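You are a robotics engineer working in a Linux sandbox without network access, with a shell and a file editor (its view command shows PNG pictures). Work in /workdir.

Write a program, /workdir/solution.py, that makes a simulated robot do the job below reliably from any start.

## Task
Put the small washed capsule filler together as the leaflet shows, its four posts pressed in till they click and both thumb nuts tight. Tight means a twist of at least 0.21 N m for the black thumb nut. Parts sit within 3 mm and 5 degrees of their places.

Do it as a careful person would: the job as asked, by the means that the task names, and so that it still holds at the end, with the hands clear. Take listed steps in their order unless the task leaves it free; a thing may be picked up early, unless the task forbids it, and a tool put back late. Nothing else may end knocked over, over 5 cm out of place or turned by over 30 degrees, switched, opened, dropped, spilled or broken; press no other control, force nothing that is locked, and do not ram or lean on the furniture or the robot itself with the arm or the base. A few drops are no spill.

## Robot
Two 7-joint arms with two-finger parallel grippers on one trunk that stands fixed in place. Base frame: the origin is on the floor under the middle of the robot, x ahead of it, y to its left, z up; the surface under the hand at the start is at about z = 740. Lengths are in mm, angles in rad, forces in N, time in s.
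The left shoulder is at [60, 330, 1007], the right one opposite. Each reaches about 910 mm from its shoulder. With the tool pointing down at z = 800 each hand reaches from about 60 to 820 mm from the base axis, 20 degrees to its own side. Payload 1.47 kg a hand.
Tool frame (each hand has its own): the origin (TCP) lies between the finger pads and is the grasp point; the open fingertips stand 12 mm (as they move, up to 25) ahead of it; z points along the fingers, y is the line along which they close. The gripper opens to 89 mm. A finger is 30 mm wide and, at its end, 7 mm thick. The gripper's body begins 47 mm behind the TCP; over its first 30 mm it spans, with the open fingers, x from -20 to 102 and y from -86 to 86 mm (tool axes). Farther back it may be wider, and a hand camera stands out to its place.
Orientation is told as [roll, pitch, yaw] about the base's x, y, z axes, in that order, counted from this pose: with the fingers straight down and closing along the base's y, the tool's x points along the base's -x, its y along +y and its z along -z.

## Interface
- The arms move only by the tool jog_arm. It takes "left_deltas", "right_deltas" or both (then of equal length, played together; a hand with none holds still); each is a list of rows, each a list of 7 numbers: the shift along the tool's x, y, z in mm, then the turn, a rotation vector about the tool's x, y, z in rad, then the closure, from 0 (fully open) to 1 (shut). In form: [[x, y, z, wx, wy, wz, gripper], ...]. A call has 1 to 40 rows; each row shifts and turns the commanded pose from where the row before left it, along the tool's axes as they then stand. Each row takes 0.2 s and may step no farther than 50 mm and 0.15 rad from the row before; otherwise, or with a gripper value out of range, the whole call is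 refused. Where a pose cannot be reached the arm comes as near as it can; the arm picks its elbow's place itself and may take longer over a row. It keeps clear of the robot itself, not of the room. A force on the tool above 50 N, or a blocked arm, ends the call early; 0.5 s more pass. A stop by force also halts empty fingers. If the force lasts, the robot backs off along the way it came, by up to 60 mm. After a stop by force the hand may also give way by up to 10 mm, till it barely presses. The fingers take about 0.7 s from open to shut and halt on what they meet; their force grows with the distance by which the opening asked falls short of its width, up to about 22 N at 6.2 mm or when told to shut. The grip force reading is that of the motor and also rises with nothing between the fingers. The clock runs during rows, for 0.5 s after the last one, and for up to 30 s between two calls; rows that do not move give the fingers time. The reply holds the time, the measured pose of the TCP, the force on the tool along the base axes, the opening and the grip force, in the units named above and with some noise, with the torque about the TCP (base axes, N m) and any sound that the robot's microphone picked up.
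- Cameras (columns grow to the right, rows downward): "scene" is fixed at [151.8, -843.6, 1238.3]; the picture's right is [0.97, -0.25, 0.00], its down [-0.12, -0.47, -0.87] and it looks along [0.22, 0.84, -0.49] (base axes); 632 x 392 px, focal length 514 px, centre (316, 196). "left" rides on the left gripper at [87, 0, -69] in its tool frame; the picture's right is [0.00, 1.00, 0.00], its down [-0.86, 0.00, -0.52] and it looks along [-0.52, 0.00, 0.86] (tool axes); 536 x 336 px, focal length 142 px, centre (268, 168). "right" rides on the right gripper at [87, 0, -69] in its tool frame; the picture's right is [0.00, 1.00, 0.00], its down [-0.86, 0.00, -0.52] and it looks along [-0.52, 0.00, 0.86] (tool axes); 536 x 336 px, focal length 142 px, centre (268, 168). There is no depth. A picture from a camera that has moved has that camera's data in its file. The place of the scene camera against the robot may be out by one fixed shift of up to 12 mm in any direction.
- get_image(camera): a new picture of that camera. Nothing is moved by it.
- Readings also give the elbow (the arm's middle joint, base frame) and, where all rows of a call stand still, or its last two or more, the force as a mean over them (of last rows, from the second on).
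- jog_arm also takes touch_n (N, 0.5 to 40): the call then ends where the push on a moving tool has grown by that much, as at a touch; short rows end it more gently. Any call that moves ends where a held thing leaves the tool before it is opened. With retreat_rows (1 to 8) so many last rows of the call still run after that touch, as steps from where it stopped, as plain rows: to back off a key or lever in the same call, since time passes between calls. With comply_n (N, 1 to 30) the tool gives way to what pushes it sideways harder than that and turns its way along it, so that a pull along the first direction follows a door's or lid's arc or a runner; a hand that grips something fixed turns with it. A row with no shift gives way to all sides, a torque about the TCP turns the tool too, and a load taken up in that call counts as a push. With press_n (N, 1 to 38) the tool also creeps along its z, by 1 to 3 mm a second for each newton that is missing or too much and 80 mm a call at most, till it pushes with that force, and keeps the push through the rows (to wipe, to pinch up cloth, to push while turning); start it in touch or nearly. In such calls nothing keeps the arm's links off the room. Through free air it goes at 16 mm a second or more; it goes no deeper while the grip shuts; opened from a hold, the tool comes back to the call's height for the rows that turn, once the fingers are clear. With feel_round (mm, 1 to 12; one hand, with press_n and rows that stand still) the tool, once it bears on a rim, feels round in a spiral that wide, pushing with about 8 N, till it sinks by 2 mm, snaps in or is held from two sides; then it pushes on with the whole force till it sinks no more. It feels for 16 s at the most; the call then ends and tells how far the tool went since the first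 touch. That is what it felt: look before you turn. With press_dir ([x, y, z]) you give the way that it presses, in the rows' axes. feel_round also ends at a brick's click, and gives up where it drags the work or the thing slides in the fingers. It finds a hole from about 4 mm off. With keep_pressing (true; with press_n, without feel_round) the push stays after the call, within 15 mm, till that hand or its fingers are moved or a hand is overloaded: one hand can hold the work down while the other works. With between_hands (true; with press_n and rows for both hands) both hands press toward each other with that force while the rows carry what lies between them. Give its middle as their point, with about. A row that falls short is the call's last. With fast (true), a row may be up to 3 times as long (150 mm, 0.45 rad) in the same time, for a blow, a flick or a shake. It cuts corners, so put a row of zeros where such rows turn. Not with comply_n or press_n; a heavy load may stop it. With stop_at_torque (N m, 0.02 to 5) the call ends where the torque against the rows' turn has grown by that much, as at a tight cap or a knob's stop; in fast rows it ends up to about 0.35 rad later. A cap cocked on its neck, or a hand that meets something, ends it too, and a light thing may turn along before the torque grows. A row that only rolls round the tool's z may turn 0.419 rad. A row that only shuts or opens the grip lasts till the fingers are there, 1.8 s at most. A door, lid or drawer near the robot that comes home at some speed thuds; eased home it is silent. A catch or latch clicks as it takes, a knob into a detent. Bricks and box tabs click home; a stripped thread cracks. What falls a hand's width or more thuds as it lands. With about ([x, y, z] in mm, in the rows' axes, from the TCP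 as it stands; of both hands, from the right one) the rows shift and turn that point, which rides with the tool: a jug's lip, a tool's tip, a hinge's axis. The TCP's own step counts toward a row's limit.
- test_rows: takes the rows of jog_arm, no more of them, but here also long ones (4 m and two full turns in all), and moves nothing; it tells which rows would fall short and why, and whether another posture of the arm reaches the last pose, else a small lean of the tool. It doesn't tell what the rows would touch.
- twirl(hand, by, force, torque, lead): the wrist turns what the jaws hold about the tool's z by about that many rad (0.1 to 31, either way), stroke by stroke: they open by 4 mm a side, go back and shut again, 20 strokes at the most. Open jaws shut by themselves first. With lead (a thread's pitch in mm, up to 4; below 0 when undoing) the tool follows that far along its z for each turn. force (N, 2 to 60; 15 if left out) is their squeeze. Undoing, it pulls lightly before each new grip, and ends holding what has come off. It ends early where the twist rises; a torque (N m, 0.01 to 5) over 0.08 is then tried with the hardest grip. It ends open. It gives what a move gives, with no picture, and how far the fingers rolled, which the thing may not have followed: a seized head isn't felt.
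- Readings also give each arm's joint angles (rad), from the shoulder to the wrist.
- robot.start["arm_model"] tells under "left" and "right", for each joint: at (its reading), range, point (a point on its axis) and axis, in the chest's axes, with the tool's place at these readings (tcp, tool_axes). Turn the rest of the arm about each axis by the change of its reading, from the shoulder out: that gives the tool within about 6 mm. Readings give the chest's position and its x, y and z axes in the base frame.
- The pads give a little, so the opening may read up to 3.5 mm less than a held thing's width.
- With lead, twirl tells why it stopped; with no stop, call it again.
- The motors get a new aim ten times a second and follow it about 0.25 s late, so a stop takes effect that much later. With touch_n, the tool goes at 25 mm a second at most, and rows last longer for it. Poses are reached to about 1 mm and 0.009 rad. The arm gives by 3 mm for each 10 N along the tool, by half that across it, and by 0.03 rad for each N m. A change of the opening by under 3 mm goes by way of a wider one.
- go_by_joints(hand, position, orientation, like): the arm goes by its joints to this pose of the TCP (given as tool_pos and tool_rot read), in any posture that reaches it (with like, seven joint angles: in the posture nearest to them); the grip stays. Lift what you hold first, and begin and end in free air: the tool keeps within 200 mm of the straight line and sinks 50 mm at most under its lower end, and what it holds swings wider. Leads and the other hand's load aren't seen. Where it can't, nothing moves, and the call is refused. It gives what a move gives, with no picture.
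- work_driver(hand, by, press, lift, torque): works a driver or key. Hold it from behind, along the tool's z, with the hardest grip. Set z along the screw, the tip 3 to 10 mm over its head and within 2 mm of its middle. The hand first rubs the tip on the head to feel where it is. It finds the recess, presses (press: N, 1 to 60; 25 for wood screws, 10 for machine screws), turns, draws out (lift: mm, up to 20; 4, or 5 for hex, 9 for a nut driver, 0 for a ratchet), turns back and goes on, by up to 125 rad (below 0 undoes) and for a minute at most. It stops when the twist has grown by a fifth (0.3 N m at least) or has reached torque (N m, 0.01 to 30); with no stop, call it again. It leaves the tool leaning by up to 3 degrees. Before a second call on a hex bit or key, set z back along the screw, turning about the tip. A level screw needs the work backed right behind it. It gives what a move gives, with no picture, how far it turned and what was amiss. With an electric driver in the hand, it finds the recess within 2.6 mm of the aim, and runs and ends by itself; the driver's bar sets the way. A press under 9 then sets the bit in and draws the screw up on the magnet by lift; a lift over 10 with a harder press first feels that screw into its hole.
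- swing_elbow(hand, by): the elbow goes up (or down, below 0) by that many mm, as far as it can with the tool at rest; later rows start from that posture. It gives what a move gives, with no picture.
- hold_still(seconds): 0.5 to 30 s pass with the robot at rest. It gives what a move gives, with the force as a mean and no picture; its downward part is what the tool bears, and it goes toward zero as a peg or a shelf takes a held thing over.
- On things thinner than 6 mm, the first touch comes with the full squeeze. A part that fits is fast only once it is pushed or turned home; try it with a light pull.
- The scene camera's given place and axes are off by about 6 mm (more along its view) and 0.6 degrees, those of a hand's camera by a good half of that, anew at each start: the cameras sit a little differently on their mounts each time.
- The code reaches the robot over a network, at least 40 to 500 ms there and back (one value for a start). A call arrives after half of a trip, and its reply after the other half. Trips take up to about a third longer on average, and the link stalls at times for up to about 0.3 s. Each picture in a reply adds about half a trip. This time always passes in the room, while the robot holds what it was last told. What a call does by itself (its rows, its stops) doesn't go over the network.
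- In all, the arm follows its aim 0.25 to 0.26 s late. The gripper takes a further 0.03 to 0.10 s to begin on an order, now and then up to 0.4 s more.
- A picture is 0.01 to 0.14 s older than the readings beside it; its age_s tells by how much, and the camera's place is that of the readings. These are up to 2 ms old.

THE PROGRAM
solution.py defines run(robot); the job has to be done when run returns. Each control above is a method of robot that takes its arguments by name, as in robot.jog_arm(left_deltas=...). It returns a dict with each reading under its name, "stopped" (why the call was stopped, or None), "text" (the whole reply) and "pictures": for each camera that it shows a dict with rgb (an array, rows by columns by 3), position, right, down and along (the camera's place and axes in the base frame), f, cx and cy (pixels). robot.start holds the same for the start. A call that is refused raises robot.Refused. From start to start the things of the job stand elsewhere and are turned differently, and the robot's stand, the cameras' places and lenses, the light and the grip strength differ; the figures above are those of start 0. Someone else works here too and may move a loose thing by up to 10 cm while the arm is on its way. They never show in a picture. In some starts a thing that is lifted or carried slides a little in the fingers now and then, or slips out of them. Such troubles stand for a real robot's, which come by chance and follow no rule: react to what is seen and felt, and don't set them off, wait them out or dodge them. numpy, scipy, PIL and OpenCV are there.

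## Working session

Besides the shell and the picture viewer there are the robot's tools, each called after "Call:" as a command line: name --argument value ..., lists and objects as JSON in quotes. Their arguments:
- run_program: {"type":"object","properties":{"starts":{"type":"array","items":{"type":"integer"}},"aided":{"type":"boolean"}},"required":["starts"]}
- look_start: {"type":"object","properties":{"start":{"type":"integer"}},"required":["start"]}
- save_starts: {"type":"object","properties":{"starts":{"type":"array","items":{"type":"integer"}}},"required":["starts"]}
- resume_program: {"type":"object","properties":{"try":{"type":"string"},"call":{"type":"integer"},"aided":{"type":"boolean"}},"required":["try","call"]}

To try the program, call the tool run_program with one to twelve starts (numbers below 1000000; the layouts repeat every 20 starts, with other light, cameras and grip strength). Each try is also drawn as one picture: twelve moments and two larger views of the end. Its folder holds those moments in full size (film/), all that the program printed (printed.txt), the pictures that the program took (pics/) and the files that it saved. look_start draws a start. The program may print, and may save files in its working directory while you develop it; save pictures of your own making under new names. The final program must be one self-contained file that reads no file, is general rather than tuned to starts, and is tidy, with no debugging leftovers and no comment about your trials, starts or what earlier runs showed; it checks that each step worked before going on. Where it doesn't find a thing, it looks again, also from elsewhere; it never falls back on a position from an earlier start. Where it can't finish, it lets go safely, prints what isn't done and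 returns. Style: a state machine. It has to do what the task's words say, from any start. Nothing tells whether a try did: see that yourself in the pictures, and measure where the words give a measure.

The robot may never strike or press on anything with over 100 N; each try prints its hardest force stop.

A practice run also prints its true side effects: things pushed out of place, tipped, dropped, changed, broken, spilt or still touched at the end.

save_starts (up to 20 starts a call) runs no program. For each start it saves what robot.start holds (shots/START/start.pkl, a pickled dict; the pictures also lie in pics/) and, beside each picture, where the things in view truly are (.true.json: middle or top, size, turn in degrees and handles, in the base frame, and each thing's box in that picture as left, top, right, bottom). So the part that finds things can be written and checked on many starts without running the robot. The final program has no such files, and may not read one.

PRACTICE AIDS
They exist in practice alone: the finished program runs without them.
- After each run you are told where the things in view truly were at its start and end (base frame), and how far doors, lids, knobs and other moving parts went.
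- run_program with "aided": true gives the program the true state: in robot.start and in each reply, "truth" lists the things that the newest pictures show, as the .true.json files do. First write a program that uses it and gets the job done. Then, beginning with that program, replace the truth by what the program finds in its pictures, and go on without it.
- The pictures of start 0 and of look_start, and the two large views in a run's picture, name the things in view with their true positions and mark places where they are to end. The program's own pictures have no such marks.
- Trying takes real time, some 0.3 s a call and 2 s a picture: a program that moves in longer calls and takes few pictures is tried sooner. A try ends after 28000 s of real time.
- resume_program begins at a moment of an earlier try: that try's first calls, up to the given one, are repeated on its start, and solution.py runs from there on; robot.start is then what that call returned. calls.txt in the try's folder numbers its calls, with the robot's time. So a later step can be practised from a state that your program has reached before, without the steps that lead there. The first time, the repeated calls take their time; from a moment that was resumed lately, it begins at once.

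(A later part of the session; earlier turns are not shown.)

```bash
cd /workdir && ls src && wc -l src/*
```

```text
a_head.py
b_solids.py
c_parts.py
d_vision.py
e_search.py
f_bench.py
g_arm.py
h_plan.py
i_job.py
   123 src/a_head.py
   152 src/b_solids.py
   165 src/c_parts.py
   304 src/d_vision.py
    69 src/e_search.py
   273 src/f_bench.py
   251 src/g_arm.py
   295 src/h_plan.py
   770 src/i_job.py
  2402 total
```

```bash
cd /workdir && cat src/i_job.py
```

```text
# ---------------------------------------------------------------- the job

class State(enum.Enum):
    FIND_BOARD = enum.auto()
    CALIBRATE = enum.auto()
    SURVEY = enum.auto()
    CHOOSE = enum.auto()
    SEARCH = enum.auto()
    APPROACH = enum.auto()
    SHOVE = enum.auto()
    PICK = enum.auto()
    LEVEL = enum.auto()
    CARRY = enum.auto()
    SEAT = enum.auto()
    PUSH_HOME = enum.auto()
    WEDGE = enum.auto()
    CHECK = enum.auto()
    SET_DOWN = enum.auto()
    RUN_NUTS_DOWN = enum.auto()
    TIGHTEN = enum.auto()
    RECOVER = enum.auto()
    GIVE_UP = enum.auto()
    WITHDRAW = enum.auto()
    END = enum.auto()


TABLE_HEIGHT = 740.0
MOST_SETBACKS = 12
SURVEY_SPOTS = [(x * (-1) ** row - 30, y) for row, y in enumerate(range(-390, 251, 160)) for x in (-140, 0, 140)]
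SEARCH_AREA = ((20, -20, 0), (235, 470))
# Along the plate that is looked at: the spot aimed at, and the wrist's winding and leans.
CALIBRATION_VIEWS = [(50, 0.3, 0.0, 0.3), (-50, 0.5, -0.25, 0.0), (0, 1.3, 0.35, -0.1), (45, 2.2, -0.35, 0.2),
                     (-30, 3.0, 0.0, 0.0)]
SURE = 0.9
BASE_PLAY = np.array([2.5, 2.5, 0.3, 0.002, 0.002, 0.025])
IN_PLACE = np.array([0.8, 0.8, 3, 0.01, 0.01, 0.01])
IN_SLOT = np.array([0.3, 0.8, 0.3, 0.002, 0.002, 0.015])
IN_HAND = np.array([0.7, 0.4, 4, 0.01, 0.03, 0.01])
IN_HAND_BROAD = np.array([3, 0.5, 4, 0.01, 0.06, 0.01])


class Job:
    """The state machine.  Each state is the method of its name, and returns the next state."""

    def __init__(self, robot):
        self.robot = robot
        self.arms = [Arm(robot, name) for name in HANDS]
        self.steps = leaflet_steps()
        self.bench = self.base = self.place = self.part = self.plan = self.aim = None
        self.lost_at = self.found = self.doubted = None
        self.direct = self.nuts_tight = False
        self.setbacks = self.misses = self.searches = 0
        self.shunned, self.stations, self.as_surveyed, self.retaken, self.dismissed = [], [], [], [], []

    def run(self, state=State.FIND_BOARD):
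        while state is not State.END:
            try:
                state = getattr(self, state.name.lower())()
            except (Mishap, self.robot.Refused) as mishap:
                print(f"{state.name.lower()}: {mishap}")
                self.setbacks += 1
                if self.setbacks > MOST_SETBACKS + 2:
                    self.report()
                    return
                state = State.RECOVER

    @property
    def places(self):
        return [place for step in self.steps for place in step]

    def loose(self, shape):
        seated = [place.part for place in self.places]
        return [part for part in self.bench.of_shape(shape) if part not in seated]

    def use(self, arm):
        """Gives the work to this arm, once the other is out of its way and it is itself in a good posture."""
        if arm is not self.arm:
            self.arm.travel(self.arm.home, self.bench.room())
            self.arm = arm
        if (arm.tangled or arm.twisted) and not arm.load:
            arm.travel(arm.home, self.bench.room())
            arm.unwind()
        return arm

    def lose(self, at):
        """Begins the search for a part that was last at this point."""
        self.lost_at, self.found, self.searches = at, None, 0

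    def dismiss(self, part):
        """Strikes off a part that is not where it was taken to be; a search that is under way goes on."""
        self.bench.parts = [other for other in self.bench.parts if other is not part]
        self.dismissed.append(part.middle)
        if self.lost_at is None:
            self.lose(part.middle)

    # -- looking

    def look_from(self, eye, at=None, arms=None, like=None):
        """A view from about this place, with whichever arm and turn of the wrist gets there most easily.

        If it can be, the point to look at is in the picture, and the wrist is turned as for the pose it is like."""
        def cost(arm, pose):
            camera = pose @ arm.mount
            _, down, along = placed(inv(camera), eye - UP if at is None else at)
            return arm.strain(pose) + 0.4 * abs(arm.winding(pose) - arm.winding(arm.pose if like is None else like)) \
                + 0.02 * (camera[2, 3] - eye[2]) + 2 * (arm is not self.arm) + 2 * (down < -0.95 * along)

        room, options = self.bench.room(), []
        for arm in arms or ([self.arm] if self.arm.load else self.arms):
            poses = [arm.viewpoint(eye, pointing_down((0, 0, 0), yaw), room) for yaw in np.arange(24) * PI / 12]
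            costs = [cost(arm, pose) for pose in poses]
            options += [(costs[k], arm, poses[k]) for k in np.argsort(costs)[:9:3] if np.isfinite(costs[k])]
        for _, arm, pose in sorted(options, key=lambda option: option[0]):
            if self.use(arm).reaches(raised(pose, 30), pose):
                arm.travel(pose, room)
                return [arm.look()]
        return []

    def scout(self, spots, height, at=None):
        """Views from this high above the board over each of these spots."""
        z = self.bench.board_top + height
        return [view for spot in spots for view in self.look_from(np.array([spot[0], spot[1], z]), at)]

    def elsewhere(self):
        """A level direction that is another one after each setback."""
        return about_z(2.4 * self.setbacks)[:3, 0]

    def tour(self):
        """Views of the whole bench, each with the arm that took it; after a setback from somewhat other places."""
        aside = 70 * min(self.setbacks, 1) * self.elsewhere()
        spots = placed(self.bench.board.pose, [(x, y, 0) for x, y in SURVEY_SPOTS]) + aside
        return [(self.arm, view) for spot in spots[::-self.arm.side] for view in self.scout([spot], 195)]

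    def look_again(self, stations):
        """New views from places of the first tour, which know what has changed there besides the parts moved since."""
        room, views = self.bench.room(), []
        then, now = self.as_surveyed, self.bench.parts
        moved = [item for some, others in ((then, now), (now, then)) for thing in some
                 if not any(thing.is_about_at(other) for other in others) for item in thing.prisms]
        small = [item for thing in now if thing.shape.turns > 2 for item in thing.prisms]
        for arm, earlier in sorted(stations, key=lambda station: station[0] is not self.arm):
            tool = earlier.pose @ inv(arm.mount)
            if room.overlap(placed(tool, gripper_skin(OPEN))).max() < -4:
                self.use(arm).travel(tool, room, OPEN)
                arm.settle(tool, within=1.0)
                views.append(arm.look())
                views[-1].compare(earlier, self.bench.board_top, moved, small)
        return views

    def identify(self, shape, views, centre, half, floors, count):
        """Adds to the bench up to so many things of this shape; a doubtful one is first looked at from close by."""
        for thing in self.bench.search(shape, views, centre, half, floors, count + 3, self.dismissed, count):
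            if count > 0 and thing.merit > 0.6 * shape.faint and self.bench.could_lie(thing):
                self.bench.parts.append(thing)
                eye = thing.middle + (shape.size + 100) * UP
                count -= thing.is_clear or self.bench.confirm(
                    thing, self.look_from(eye) + self.look_from(eye + (-50, 40, 0), thing.middle) + self.retaken)

    def refit_base(self, views):
        """Follows the base, which stands loose and may have shifted, and with it all that is seated on it."""
        seated = [self.base] + [place.part for place in self.places if place.part]
        plates = [place for place in self.places if place.part and place.shape in PLATES]
        filler = stacked(tuple((place.shape, place.pose[2, 3]) for place in plates))
        others = self.bench.prisms(self.base, *(place.part for place in plates))

        def drift(fit):
            ends = [(x, y, 0) for x, y in STUD_SPOTS]
            return norm((placed(fit.pose, ends) - placed(self.base.pose, ends))[:, :2]).max()

        seen = examine(filler, self.base.pose, views, others, BASE_PLAY)
        if seen.merit < filler.faint or drift(seen) > 1.7:
            views = views + self.scout(placed(self.base.pose, [(0, -60, 0), (0, 60, 0)]), 215)
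            seen = examine(filler, self.base.pose, views, others, 2 * BASE_PLAY)
        if seen.merit < (filler.faint if drift(seen) < 3 else SURE):
            poses = likely_poses(filler, np.eye(4), views, self.base.middle, (150, 150), [self.base.pose[2, 3]], 3)
            poses = (pose for pose in poses if abs(heading(inv(self.base.pose) @ pose)) < PI / 2)
            seen = max([seen] + [examine(filler, pose, views, self.bench.prisms(*seated), BASE_PLAY)
                                 for pose in itertools.islice(poses, 6)], key=merit_of)
        if seen.merit < (0.7 if drift(seen) < 3 else 1) * filler.faint:
            raise Mishap("the base is not to be seen")
        change = level_at(seen.pose, self.base.pose[2, 3]) @ inv(self.base.pose)
        for thing in seated:
            thing.pose = change @ thing.pose

    def look_at_place(self, place):
        """The part in a place as it shows from the hand and from above, and if it does not, from aside as well."""
        views = [self.arm.look()] + self.look_from(place.part.middle + 135 * UP)
        self.refit_base(views)
        for aside in (None, (-70, 50, 140), (-70, -50, 140)):
            views += self.look_from(place.part.middle + aside, place.part.middle) if aside else []
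            seen = examine(place.shape, place.part.pose, views, self.bench.prisms(place.part), IN_PLACE)
            if seen.merit > 0.7 * place.shape.faint:
                return seen
        return None

    def look_at_card(self, card):
        """The card as it shows from above and from both its ends: upright, or leaning on a side of its slot."""
        def leaning(angle):
            return card.pose @ shift(-5 * angle, 0, 0) @ about_y(angle)

        eyes = turned(self.base.pose, [(0, 0, 135), (-20, 75, 120), (-20, -75, 120)]) + card.middle
        views = [view for eye in eyes for view in self.look_from(eye, card.middle)]
        self.refit_base(views)
        others = self.bench.prisms(card)
        fits = [examine(CARD, leaning(angle), views, others, IN_SLOT) for angle in (-CARD_LEAN, 0, CARD_LEAN)]
        seen = max(fits, key=lambda fit: fit.merit + snugness(CARD, fit.pose, views, others))
        if seen.merit < 0.7 * CARD.faint:
            return None
        aside = placed(inv(card.pose) @ seen.pose, (0, 0, 48))[0]
        card.pose, card.racked = leaning(np.clip(aside / 43, -CARD_LEAN, CARD_LEAN)), True
        return card

    def lies_in(self, place, part):
        off = placed(inv(self.base.pose @ place.pose), part.middle) - place.shape.middle
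        level = abs(part.pose[2, 2]) > np.cos(12 / (place.shape.size + 95))
        return level and norm(off[:2]) < 3 and off[2] < place.slack

    def settle_in(self, place, part):
        """Notes that a part is in its place."""
        part.pose, part.racked, place.part = self.base.pose @ place.pose, False, part
        self.lost_at = self.found = self.doubted = None
        self.setbacks, self.misses, self.shunned, self.dismissed = 0, 0, [], []
        print(f"{place.shape.name} in place")
        return State.CHOOSE

    # -- states: getting to know the bench

    def find_board(self):
        pictures = self.robot.start["pictures"]
        if self.setbacks:
            for arm in self.arms:
                arm.move(pointing_down((380 + 20 * self.setbacks, 190 * arm.side, 1080), 0.4 * arm.side))
            pictures = {name: self.robot.get_image(camera=name)["pictures"][name] for name in pictures}
        views = [View(pictures["scene"], camera_pose(pictures["scene"]))]
        views += [arm.view(pictures[arm.name]) for arm in self.arms]
        poses = likely_poses(KIT, np.eye(4), views, (450, 0), (400, 600), [TABLE_HEIGHT], cell=5)
        kits = [examine(KIT, pose, views, [], np.array((8, 8, 5, 0.003, 0.003, 0.04)))
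                for pose in itertools.islice(poses, 1)]
        if not kits or kits[0].merit < KIT.faint:
            raise Mishap("the board with the parts is not to be seen")
        self.bench = Bench(level_at(kits[0].pose, TABLE_HEIGHT))
        return State.CALIBRATE

    def calibrate(self):
        """Finds each camera's true pose on its hand, from views of a plate."""
        shape, racked = RACKED[(1, 0, 2)[self.setbacks % 3]]
        pose = self.bench.board.pose @ racked
        for arm in self.arms:
            arm.unwind()
        for arm in self.arms:
            room, views, tools = self.bench.room(), [], []
            for along, winding, roll, pitch in CALIBRATION_VIEWS:
                aim = placed(pose, (0, along, shape.prisms[0].high))
                yaw = arm.bearing(pointing_down(aim, 0)) + arm.side * winding
                attitude = about_z(yaw) @ about_y(pitch) @ about_x(arm.side * roll) @ DOWN
                target = arm.viewpoint(aim - 155 * turned(attitude, (-0.25, 0, 0.97)), attitude, room)
                target = room.over(target, arm.cloud(), 25)
                if self.use(arm).reaches(raised(target, 30), target):
                    arm.travel(target, room)
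                    views.append(arm.look())
                    tools.append(arm.pose)
            if len(views) < 3:
                raise Mishap(f"the {arm.name} camera does not get over the {shape.name}")
            mount, fitted = fit_mount(shape, pose, views, tools, arm.mount)
            for view, tool in zip(views, tools):
                view.pose = tool @ mount
            if evidence(shape, fitted, views, [])[0] < 0.4:
                raise Mishap(f"the {arm.name} camera's views of the {shape.name} do not agree")
            arm.mount, pose = mount, level_at(fitted, pose[2, 3])
        return State.SURVEY

    def survey(self):
        self.stations = self.tour()
        views = [view for _, view in self.stations]
        self.bench.take_stock(views)
        centre, half = placed(self.bench.board.pose, SEARCH_AREA[0]), SEARCH_AREA[1]
        wanted = [BASE] + [place.shape for place in self.places]
        for shape in sorted(dict.fromkeys(wanted), key=lambda shape: -shape.size):
            missing = wanted.count(shape) - len(self.bench.of_shape(shape))
            if missing:
                self.identify(shape, views, centre, half, self.bench.ground, missing)
        if not self.bench.of_shape(BASE):
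            raise Mishap("the base is not to be seen")
        self.base = self.bench.of_shape(BASE)[0]
        self.base.pose = level_at(self.base.pose, self.bench.board_top)
        self.as_surveyed, self.setbacks = [replace(part) for part in self.bench.parts], 0
        for view in views:
            view.cache.clear()
        return State.CHOOSE

    def search_views(self):
        """The views for one more search, and its area.

        First what has changed around where the part was last, then that spot from close by, then what has changed
< truncated lines 296-462 >
...        if part.fumbles > 2 and not part.is_clear:
                self.dismiss(part)
            raise Mishap(f"the fingers did not get hold of the {part.shape.name}")
        self.bench.parts.remove(part)
        self.lost_at = self.found = None
        self.aim = inv(self.base.pose) @ plan.goal
        off = (inv(arm.pose) @ grasp)[:3, 3] * (1, 1, plan.hold not in PINCHES)
        arm.lift(Thing(part.shape, inv(plan.hold.grip)), plan.hold.width, off)
        if not self.direct:
            return State.SET_DOWN
        return State.LEVEL if part.shape is WASHER and plan.hold not in PINCHES else State.CARRY

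    def level(self):
        """Lays a washer on a free rail and takes it anew: it tips on its peg when gripped, and then fits no stud."""
        arm, load, room, width = self.arm, self.arm.load, self.bench.room(), self.plan.hold.width
        tools = [self.bench.board.pose @ shift(*spot) @ about_z(yaw) @ DOWN @ shift(*-load.pose[:3, 3])
                 for spot in LONG_RAILS for yaw in (0, PI)]
        tools = [tool for tool in tools
                 if is_workable(tool, arm) and room.clearance(placed(tool, gripper_skin(width + 8))) > 3]
        tools.sort(key=lambda tool: arm.strain(tool) + 0.1 * abs(arm.winding(tool) - arm.winding(arm.pose)))
        tool = next((tool for tool in tools if arm.reaches(raised(tool, 80), tool)), None)
        if tool is not None:
            arm.travel(raised(tool, 30), room)
            arm.probe(raised(tool, 9), touch=3, step=4)
            arm.settle(raised(tool, 9), load.pose[:3, 3], within=0.8)
            arm.probe(raised(tool, 2.5), touch=2)
            tool = raised(arm.pose, tool[2, 3] - arm.pose[2, 3])
            arm.open_to(width + 8)
            arm.probe(tool, touch=3)
            arm.ease_onto(width)
            arm.lift(load, width, (inv(arm.pose) @ tool)[:3, 3])
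        return State.CARRY

    def tool_for(self, z):
        """The tool's pose that has the load over its place, with the load's underside at this height in the base."""
        return self.base.pose @ moved_to(self.aim, (*self.aim[:2, 3], z)) @ inv(self.arm.load.pose)

    def load_height(self):
        return (inv(self.base.pose) @ self.arm.load_pose)[2, 3]

    def refit_load(self, view):
        """Finds how a plate lies in the fingers by now."""
        arm, shape = self.arm, self.arm.load.shape
        spread = IN_HAND_BROAD if shape.turns == 2 else IN_HAND
        seen = examine(shape, arm.load_pose, [view.without(shape)], [], spread, arm.pose)
        if shape.turns == 2 and seen.merit > max(shape.faint, 0.7):
            arm.load.pose = inv(arm.pose) @ seen.pose

    def carry(self):
        """Brings the part near its place, and there sees afresh how it is held and where the base stands."""
        arm, room = self.arm, self.bench.room()
        aside = turned(self.base.pose, (-106 if arm.load.shape in PLATES else 0, 0, 0))
        hover = shift(*aside) @ self.tool_for(self.place.entry + 28)
        if (hover @ arm.mount)[2, 2] > -0.6:
            self.refit_base(self.look_from(self.base.middle + 170 * UP))
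            return State.SEAT
        arm.travel(room.over(hover, arm.cloud(), 14), room)
        view = arm.look()
        self.refit_load(view)
        self.refit_base([view])
        return State.SEAT

    def seat(self):
        """Lowers the part onto what guides it and lets it go.  Where it sticks it is pushed, then felt into its way."""
        arm, place = self.arm, self.place
        arm.clicked = False
        self.line_up()
        for _ in range(4):
            way = self.load_height() - self.aim[2, 3] + (1 if place.drop < 8 else 0)
            if way <= 0 or not arm.probe(raised(arm.pose, -way), place.touch) or arm.clicked:
                break
            if not (self.gives_way() or self.feels_its_way()):
                raise Mishap(f"the {place.shape.name} does not find its way")
            if self.is_down():
                break
        else:
            raise Mishap(f"the {place.shape.name} does not go in")
        return {POST: State.PUSH_HOME, CARD: State.WEDGE}.get(place.shape) or self.let_go()

    def line_up(self):
        """Brings the load right over what guides it.  If it touches early, it has slid down in the fingers."""
        arm, entry = self.arm, self.place.entry
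        arm.travel(self.tool_for(entry + 28), self.bench.room())
        if arm.probe(self.tool_for(entry + 4), self.place.touch, step=4):
            self.bears_at(entry)
            arm.move(self.tool_for(entry + 4), step=5)
        arm.settle(self.tool_for(entry + 4), arm.load.pose[:3, 3])

    def bears_at(self, height):
        """Notes that the load, however it has slid in the fingers, is now at this height."""
        self.arm.load.pose = inv(self.arm.pose) @ raised(self.arm.load_pose, height - self.load_height())

    def is_down(self):
        return self.arm.clicked or self.load_height() - self.place.pose[2, 3] < self.place.drop

    def gives_way(self):
        """Presses the load down, and tells whether that got it any further."""
        before = self.load_height()
        self.arm.press_down(self.place.touch + 2)
        return self.is_down() or before - self.load_height() > 2

    def feels_its_way(self):
        """Feels round with the load, and tells whether it sank in."""
        arm, before = self.arm, self.load_height()
        if before > self.place.entry - 2:
            arm.move(raised(arm.pose, 2))
            arm.settle(self.tool_for(before + 2), arm.load.pose[:3, 3], within=0.8)
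        arm.press_down(self.place.touch + 2, rows=3, feel_round=4)
        sunk = before - self.load_height()
        if arm.clicked or sunk > (2 if "it sank" in arm.stopped else 4.5):
            return True
        self.bears_at(before)
        return False

    def let_go(self):
        """Leaves the load in the place."""
        self.arm.open_to(self.plan.release)
        self.doubted = self.place.part = Thing(self.place.shape, self.base.pose @ self.place.pose)
        self.bench.parts.append(self.doubted)
        self.rise(35)
        return State.CHECK

    def push_home(self):
        """Presses a post until it clicks.  Should it slide up between the fingers instead, the palm takes over.

        One that is held aslant and does not click is left standing, to be taken again from above."""
        arm = self.arm
        from_above = tilt(arm.pose @ DOWN) < 0.3
        for force in (13, 25 if from_above else 16):
            if not arm.clicked:
                arm.press_down(force)
        if arm.clicked or not from_above:
            return self.let_go()
        self.bears_at(self.place.entry)
        raise Mishap("the post does not click in")

    def wedge(self):
        """Turns the card until its ends bear on opposite sides of the wide slot, in which it would lean otherwise."""
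        arm = self.arm
        foot = upright(arm.load_pose)
        turn = arm.rows(arm.route([foot @ about_z(0.055) @ inv(foot) @ arm.pose], 2, 0.015))
        arm.press_down(2, rows=3)
        arm.jog(turn)
        return self.let_go()

    def rise(self, margin=15):
        """Goes straight up until all of the hand is over the skyline, slowly at first."""
        arm = self.arm
        clear = self.bench.room().over(arm.pose, arm.cloud(), margin)
        slow = raised(arm.pose, min(distance(arm.pose, clear), 40))
        if not arm.jog(arm.rows(arm.route([slow], 8))):
            arm.wait()
        arm.move(clear, step=25)

    def check(self):
        """Looks whether the part is in its place.  For a post, the click tells."""
        place, part = self.place, self.place.part
        if place.shape is POST:
            if self.arm.clicked:
                return self.settle_in(place, part)
            part.racked, place.part, self.doubted = True, None, None
            raise Mishap("the post has not clicked in")
        seen = self.look_at_card(part) if place.shape is CARD else self.look_at_place(place)
        if seen and self.lies_in(place, seen):
            return self.settle_in(place, part)
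        place.part = None
        raise Mishap(f"the {place.shape.name} does not show in its place")

    def set_down(self):
        """Puts the load on the free spot planned for it, or else back where it was taken, to take it afresh."""
        arm = self.arm
        goal = self.part.pose if self.direct or self.misses else self.plan.goal
        arm.travel(raised(goal, 30) @ inv(arm.load.pose), self.bench.room())
        arm.probe(raised(goal, 15) @ inv(arm.load.pose), touch=3, step=4)
        arm.settle(raised(goal, 15) @ inv(arm.load.pose), arm.load.pose[:3, 3])
        arm.probe(raised(arm.pose, -25), touch=3)
        self.part.pose, self.part.racked = goal, self.part.racked and goal is self.part.pose
        arm.open_to(self.plan.release)
        self.bench.parts.append(self.part)
        self.rise()
        self.setbacks, self.misses = self.setbacks + 1, 0
        return State.CHOOSE

    # -- states: the thumb nuts

    @property
    def nuts(self):
        return [place for place in self.places if place.shape is NUT]

    def over_nut(self, nut):
        """Goes over a nut on its stud and sees where the base stands; returns the hold for turning the nut."""
        grips = [(arm, nut.pose @ about_z(yaw) @ SCREWING.grip) for arm in self.arms for yaw in np.arange(24) * PI / 12]
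        grips.sort(key=lambda entry: entry[0].strain(entry[1]) + 0.2 * (entry[0] is not self.arm)
                   + 0.1 * abs(entry[0].winding(entry[1]) - PI))
        grip = next((grip for arm, grip in grips[::6] if self.use(arm).reaches(raised(grip, 80), grip)), None)
        if grip is None:
            raise Mishap("a thumb nut is out of reach")
        way = replace(SCREWING, grip=inv(nut.pose) @ grip)
        self.arm.travel(raised(grip, 60), self.bench.room(), SCREWING.width + 12)
        self.refit_base([self.arm.look()] + self.look_from(nut.middle + 135 * UP, arms=[self.arm], like=grip))
        return way

    def feel_nut(self, place, way):
        """Feels for a nut's top with the shut fingers; returns how far the nut is above its seat."""
        arm, nut = self.arm, place.part
        on_top = moved_to(nut.pose @ way.grip, placed(nut.pose, (0, 0, NUT.height + tip_depth(0))))
        arm.travel(raised(on_top, 9), self.bench.room(), 0)
        arm.settle(raised(on_top, 9), within=1.5)
        if not arm.probe(raised(on_top, -9), touch=2, step=1.5):
            place.part = None
            raise Mishap("a thumb nut is not on its stud")
        arm.press_down(3, rows=3)
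        nut.pose = raised(nut.pose, arm.pose[2, 3] - on_top[2, 3])
        arm.move(raised(arm.pose, 12), step=6)
        return (inv(self.base.pose) @ nut.pose)[2, 3] - NUT_SEAT

    def take_nut(self, nut, way):
        grip = nut.pose @ way.grip
        self.arm.travel(raised(grip, 22), self.bench.room(), way.width + 10)
        self.arm.settle(raised(grip, 22), within=1.0)
        if self.arm.probe(grip, touch=4, step=3):
            raise Mishap("the fingers met something above a thumb nut")
        self.arm.settle(grip)

    def run_nuts_down(self):
        """Both nuts go nearly down first: one alone would lever the long plate up at its other end."""
        for place in self.nuts:
            for spins_left in (2, 1, 0):
                way = self.over_nut(place.part)
                gap = self.feel_nut(place, way)
                if 0 < gap < 1.6 or not spins_left:
                    break
                self.take_nut(place.part, way)
                sunk = self.arm.spin(2 * PI * (gap - 0.8) / THREAD_PITCH, way.width + 10)
                place.part.pose = raised(place.part.pose, -sunk)
                self.rise()
            if not -0.8 < gap < 2.5:
                raise Mishap("a thumb nut does not run down")
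        return State.TIGHTEN

    def tighten(self):
        """Tightens the nuts by turns, until one of them is found still tight after the other."""
        for count, place in enumerate(self.nuts[::-1] * 3):
            self.take_nut(place.part, self.over_nut(place.part))
            turned_by = self.arm.tighten(TIGHT)
            place.part.pose = self.base.pose @ moved_to(place.pose, (*place.pose[:2, 3], NUT_SEAT))
            self.rise()
            if count >= 2 and turned_by < 0.8:
                print("thumb nuts tight")
                self.nuts_tight, self.setbacks = True, 0
                return State.CHOOSE
        raise Mishap("the thumb nuts do not stay tight")

    # -- states: mishaps and the end

    def recover(self):
        arm = self.arm
        if not self.as_surveyed:
            return State.FIND_BOARD if self.setbacks <= MOST_SETBACKS else State.WITHDRAW
        if arm.has_lost_load:
            self.note_drop(Thing(arm.load.shape, arm.load_pose).middle)
            arm.open_to(self.plan.release)
        if arm.load and arm.is_held_down() and self.load_height() < self.place.entry + 2:
            print(f"the {self.place.shape.name} is caught on what guides it")
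            return self.let_go()
        self.rise()
        if self.setbacks > MOST_SETBACKS:
            return State.GIVE_UP
        if arm.load:
            return self.try_again()
        return State.CHECK if self.doubted and self.doubted is self.place.part else State.CHOOSE

    def note_drop(self, at):
        """A part that was lost right over where it came from or where it belongs is first looked for there."""
        self.lose(at)
        self.misses = 0
        in_place = Thing(self.part.shape, self.base.pose @ self.place.pose, racked=self.part.shape is POST)
        for guess, reach in ((in_place, 5), (self.part, 10)):
            if not self.found and norm((guess.middle - at)[:2]) < reach:
                self.found = guess
                self.bench.parts.append(guess)

    def try_again(self):
        """After a miss, a round part is taken to have swung in the fingers: one way, the other, then farther."""
        arm, shape = self.arm, self.arm.load.shape
        self.misses += 1
        if not self.direct or self.misses > (5 if shape is POST else 3):
            return State.SET_DOWN
        if shape not in PLATES:
            swing = 4.2 * (self.misses - 1) * (-1) ** self.misses * unit(np.cross(arm.pose[:3, 1], UP))
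            arm.load.pose = inv(arm.pose) @ shift(*swing) @ arm.load_pose
        return State.CARRY

    def give_up(self):
        return State.SET_DOWN if self.arm.load else State.WITHDRAW

    def withdraw(self):
        if self.bench:
            self.arm.travel(self.arm.home, self.bench.room(), OPEN)
        self.report()
        return State.END

    def report(self):
        left = [place.shape.name for place in self.places if not place.part] + ["tightening"] * (not self.nuts_tight)
        print("not done: " + ", ".join(left) if left else "the filler is together")


def run(robot):
    Job(robot).run()
```

```bash
cd /workdir && sed -n 290,470p src/i_job.py
```

```text
        return State.CHOOSE

    def search_views(self):
        """The views for one more search, and its area.

        First what has changed around where the part was last, then that spot from close by, then what has changed
        elsewhere; after that by turns the whole bench and that spot, each time from other places."""
        stage = 3 if self.lost_at is None else self.searches
        everywhere = placed(self.bench.board.pose, SEARCH_AREA[0]), SEARCH_AREA[1]
        nearby = self.lost_at, (150, 150)
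        if stage in (0, 2):
            self.retaken = self.look_again([(arm, view) for arm, view in self.stations
                                            if (norm((view.eye - self.lost_at)[:2]) < 215) == (stage == 0)])
            return self.retaken, everywhere if stage else nearby
        if stage == 1 or stage % 2 == 0:
            ring = turned(about_z(PI / 3 * np.arange(6) + stage), (65 + 10 * stage, 0, 0))
            spot = np.append(self.lost_at[:2], self.bench.board_top)
            return self.scout(spot + ring, 150, spot) + self.retaken, nearby
        self.setbacks, self.retaken = self.setbacks + 1, []
        return [view for _, view in self.tour()], everywhere

    def search(self):
        shape = self.place.shape
        known = self.loose(shape)
        views, area = self.search_views()
        if views:
            self.identify(shape, views, *area, self.bench.floors(*area), 1)
        self.found = next((part for part in self.loose(shape) if part not in known), None)
        self.searches += 1
        if self.searches > 3 and not self.found:
            self.dismissed = []
            if self.doubted:
                print(f"the {shape.name} was felt to go in, and shows nowhere else")
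                self.bench.parts.append(self.doubted)
                return self.settle_in(self.place, self.doubted)
        return State.CHOOSE

    # -- states: one part after another

    def choose(self):
        """Takes up the leaflet's next step: its place farthest to a side first, with the part nearest to it."""
        if self.setbacks > MOST_SETBACKS:
            return State.GIVE_UP
        if all(place.part for place in self.nuts) and not self.nuts_tight:
            return State.RUN_NUTS_DOWN
        step = next((step for step in self.steps if not all(place.part for place in step)), None)
        if step is None:
            return State.WITHDRAW
        self.place = max((place for place in step if not place.part),
                         key=lambda place: round(abs((self.base.pose @ place.pose)[1, 3]) / 30))
        loose = self.loose(self.place.shape)
        if not loose or (self.lost_at is not None and self.found not in loose):
            return State.SEARCH
        goal = (self.base.pose @ self.place.pose)[:3, 3]
        self.part = self.found if self.found in loose else min(loose, key=lambda part: norm(part.middle - goal))
        return State.APPROACH

    def first_in_reach(self, plans):
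        for plan in plans:
            if self.use(plan.arm).reaches(*(raised(end, height) for end in plan.ends for height in (100, 0, 100))):
                return plan
        return None

    def planner(self):
        return Planner(self.part, self.bench, sorted(self.arms, key=lambda arm: arm is not self.arm), self.shunned)

    def make_plan(self):
        """Plans the part's way to its place or, failing that, to a free spot from which there is such a way."""
        shape, planner = self.part.shape, self.planner()
        goal = Goal([self.base.pose @ self.place.pose @ turn for turn in shape.symmetries()[:shape.turns]],
                    self.place.drop)
        direct = self.first_in_reach(planner.plans(self.part, goal))
        self.plan = direct or self.first_in_reach(itertools.islice(planner.detours(goal), 24))
        self.direct = direct is not None
        return self.plan

    def approach(self):
        """Looks at the part from above and, unless it is racked, from all round; plans the grasp by what that shows."""
        part, room = self.part, self.bench.room()
        eye = part.middle + (0.5 * part.shape.size + 115) * UP
        planned = self.make_plan()
        arms, like = ([self.arm], planned.grasp) if planned else (None, None)
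        self.arm.closure = closure_for(max(planned.opening, 40) if planned else OPEN)
        views = self.look_from(eye, part.middle, arms, like)
        if not part.racked:
            for aside in turned(about_z(2 * PI / 3 * np.arange(3)), 65 * self.elsewhere()):
                views += self.look_from(eye + aside, part.middle, arms, like)
        if planned:
            self.arm.travel(room.over(planned.grasp, self.arm.cloud(), 18), room)
            views.append(self.arm.look())
        looker = self.arm
        if self.setbacks and norm(part.middle - self.base.middle) < BASE.size + 60:
            self.refit_base(views)
        if not self.bench.confirm(part, views + self.retaken):
            self.dismiss(part)
            raise Mishap(f"the {part.shape.name} is no longer where it was")
        for place in self.places:
            if place.shape is part.shape is not POST and not place.part and self.lies_in(place, part):
                return self.settle_in(place, part)
        self.doubted = None
        if self.make_plan():
            return State.PICK if self.arm is looker else State.APPROACH
        part.fumbles += 1
        self.plan = part.fumbles > 1 and self.first_in_reach(self.planner().shoves()[:6])
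        if not self.plan:
            raise Mishap(f"the {part.shape.name} cannot be taken as it lies")
        return State.SHOVE

    def shove(self):
        """Pushes a part that cannot be taken to where it has more room.  A large one may turn, and is sought anew."""
        arm, part, (start, end) = self.arm, self.part, self.plan.ends
        arm.travel(raised(start, 30), self.bench.room(), 0)
        arm.settle(raised(start, 30), (0, 0, 20), within=0.7)
        if arm.probe(start, touch=4, step=3) and distance(arm.pose, start) > 3:
            raise Mishap(f"the fingers met something beside the {part.shape.name}")
        arm.settle(start, (0, 0, 20), within=0.7)
        arm.probe(end, touch=8, step=4)
        way = unit(end[:3, 3] - start[:3, 3])
        pushed = max(dot(arm.pose[:3, 3] - start[:3, 3], way) - SHOVE_RUN_UP, 0)
        arm.move(shift(*-4 * way) @ arm.pose)
        self.dismissed += [part.middle] * (pushed > 15 and part.shape not in PLATES)
        part.pose, part.racked, part.fumbles = shift(*pushed * way) @ part.pose, False, 0
        self.rise()
        if part.shape in PLATES:
            self.bench.parts.remove(part)
            self.lose(part.middle)
        self.setbacks += 1
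        return State.CHOOSE

    def grasps(self):
        """The planned grasp; for a pinch, which only holds on the flats of a washer's rim, turned ones as well."""
        plan, room, middle = self.plan, self.bench.room(self.part), shift(*self.part.middle)
        yield plan.grasp
        for turn in PINCH_TURNS if plan.hold in PINCHES else ():
            grasp = middle @ about_z(turn) @ inv(middle) @ plan.grasp
            if is_workable(grasp, self.arm) and room.clearance(placed(grasp, gripper_skin(plan.opening))) > 1.2:
                yield grasp

    def gets_hold(self, grasp):
        """Shuts the fingers on the part with this grasp, and tells whether they have it."""
        arm, shape, plan = self.arm, self.part.shape, self.plan
        depth = tip_depth(plan.hold.width) - placed(inv(plan.hold.grip), shape.skin)[:, 2].min()
        before = grasp @ shift(0, 0, -depth - 8)
        arm.travel(before, self.bench.room(), plan.opening)
        arm.settle(before, (0, 0, 20), within=0.7)
        if plan.hold in PINCHES:
            arm.probe(raised(grasp, -5), touch=3)
            arm.jog(arm.rows(arm.route([raised(arm.pose, -2)], 2)))
        elif not arm.probe(grasp, touch=4, step=3):
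            arm.settle(grasp, (0, 0, 20), within=1.0)
        elif distance(arm.pose, grasp) > 3:
            raise Mishap(f"the fingers met something above the {shape.name}")
        else:
            arm.move(raised(arm.pose, 0.7))
        if shape is WASHER:
            arm.ease_onto(plan.hold.width)
        else:
            arm.shut()
        if -4.5 < arm.width - plan.hold.width < 3:
            return True
        if plan.hold in PINCHES:
            arm.jog(arm.rows(arm.route([raised(arm.pose, 8)], 4)))
        arm.open_to(plan.opening)
        return False

    def pick(self):
        arm, part, plan = self.arm, self.part, self.plan
        self.shunned.append(plan.grasp)
        self.retaken = []
        grasp = next(filter(self.gets_hold, self.grasps()), None)
        if grasp is None:
            part.racked, part.fumbles = False, part.fumbles + 1
            if part.fumbles > 2 and not part.is_clear:
                self.dismiss(part)
            raise Mishap(f"the fingers did not get hold of the {part.shape.name}")
        self.bench.parts.remove(part)
        self.lost_at = self.found = None
        self.aim = inv(self.base.pose) @ plan.goal
        off = (inv(arm.pose) @ grasp)[:3, 3] * (1, 1, plan.hold not in PINCHES)
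        arm.lift(Thing(part.shape, inv(plan.hold.grip)), plan.hold.width, off)
        if not self.direct:
```

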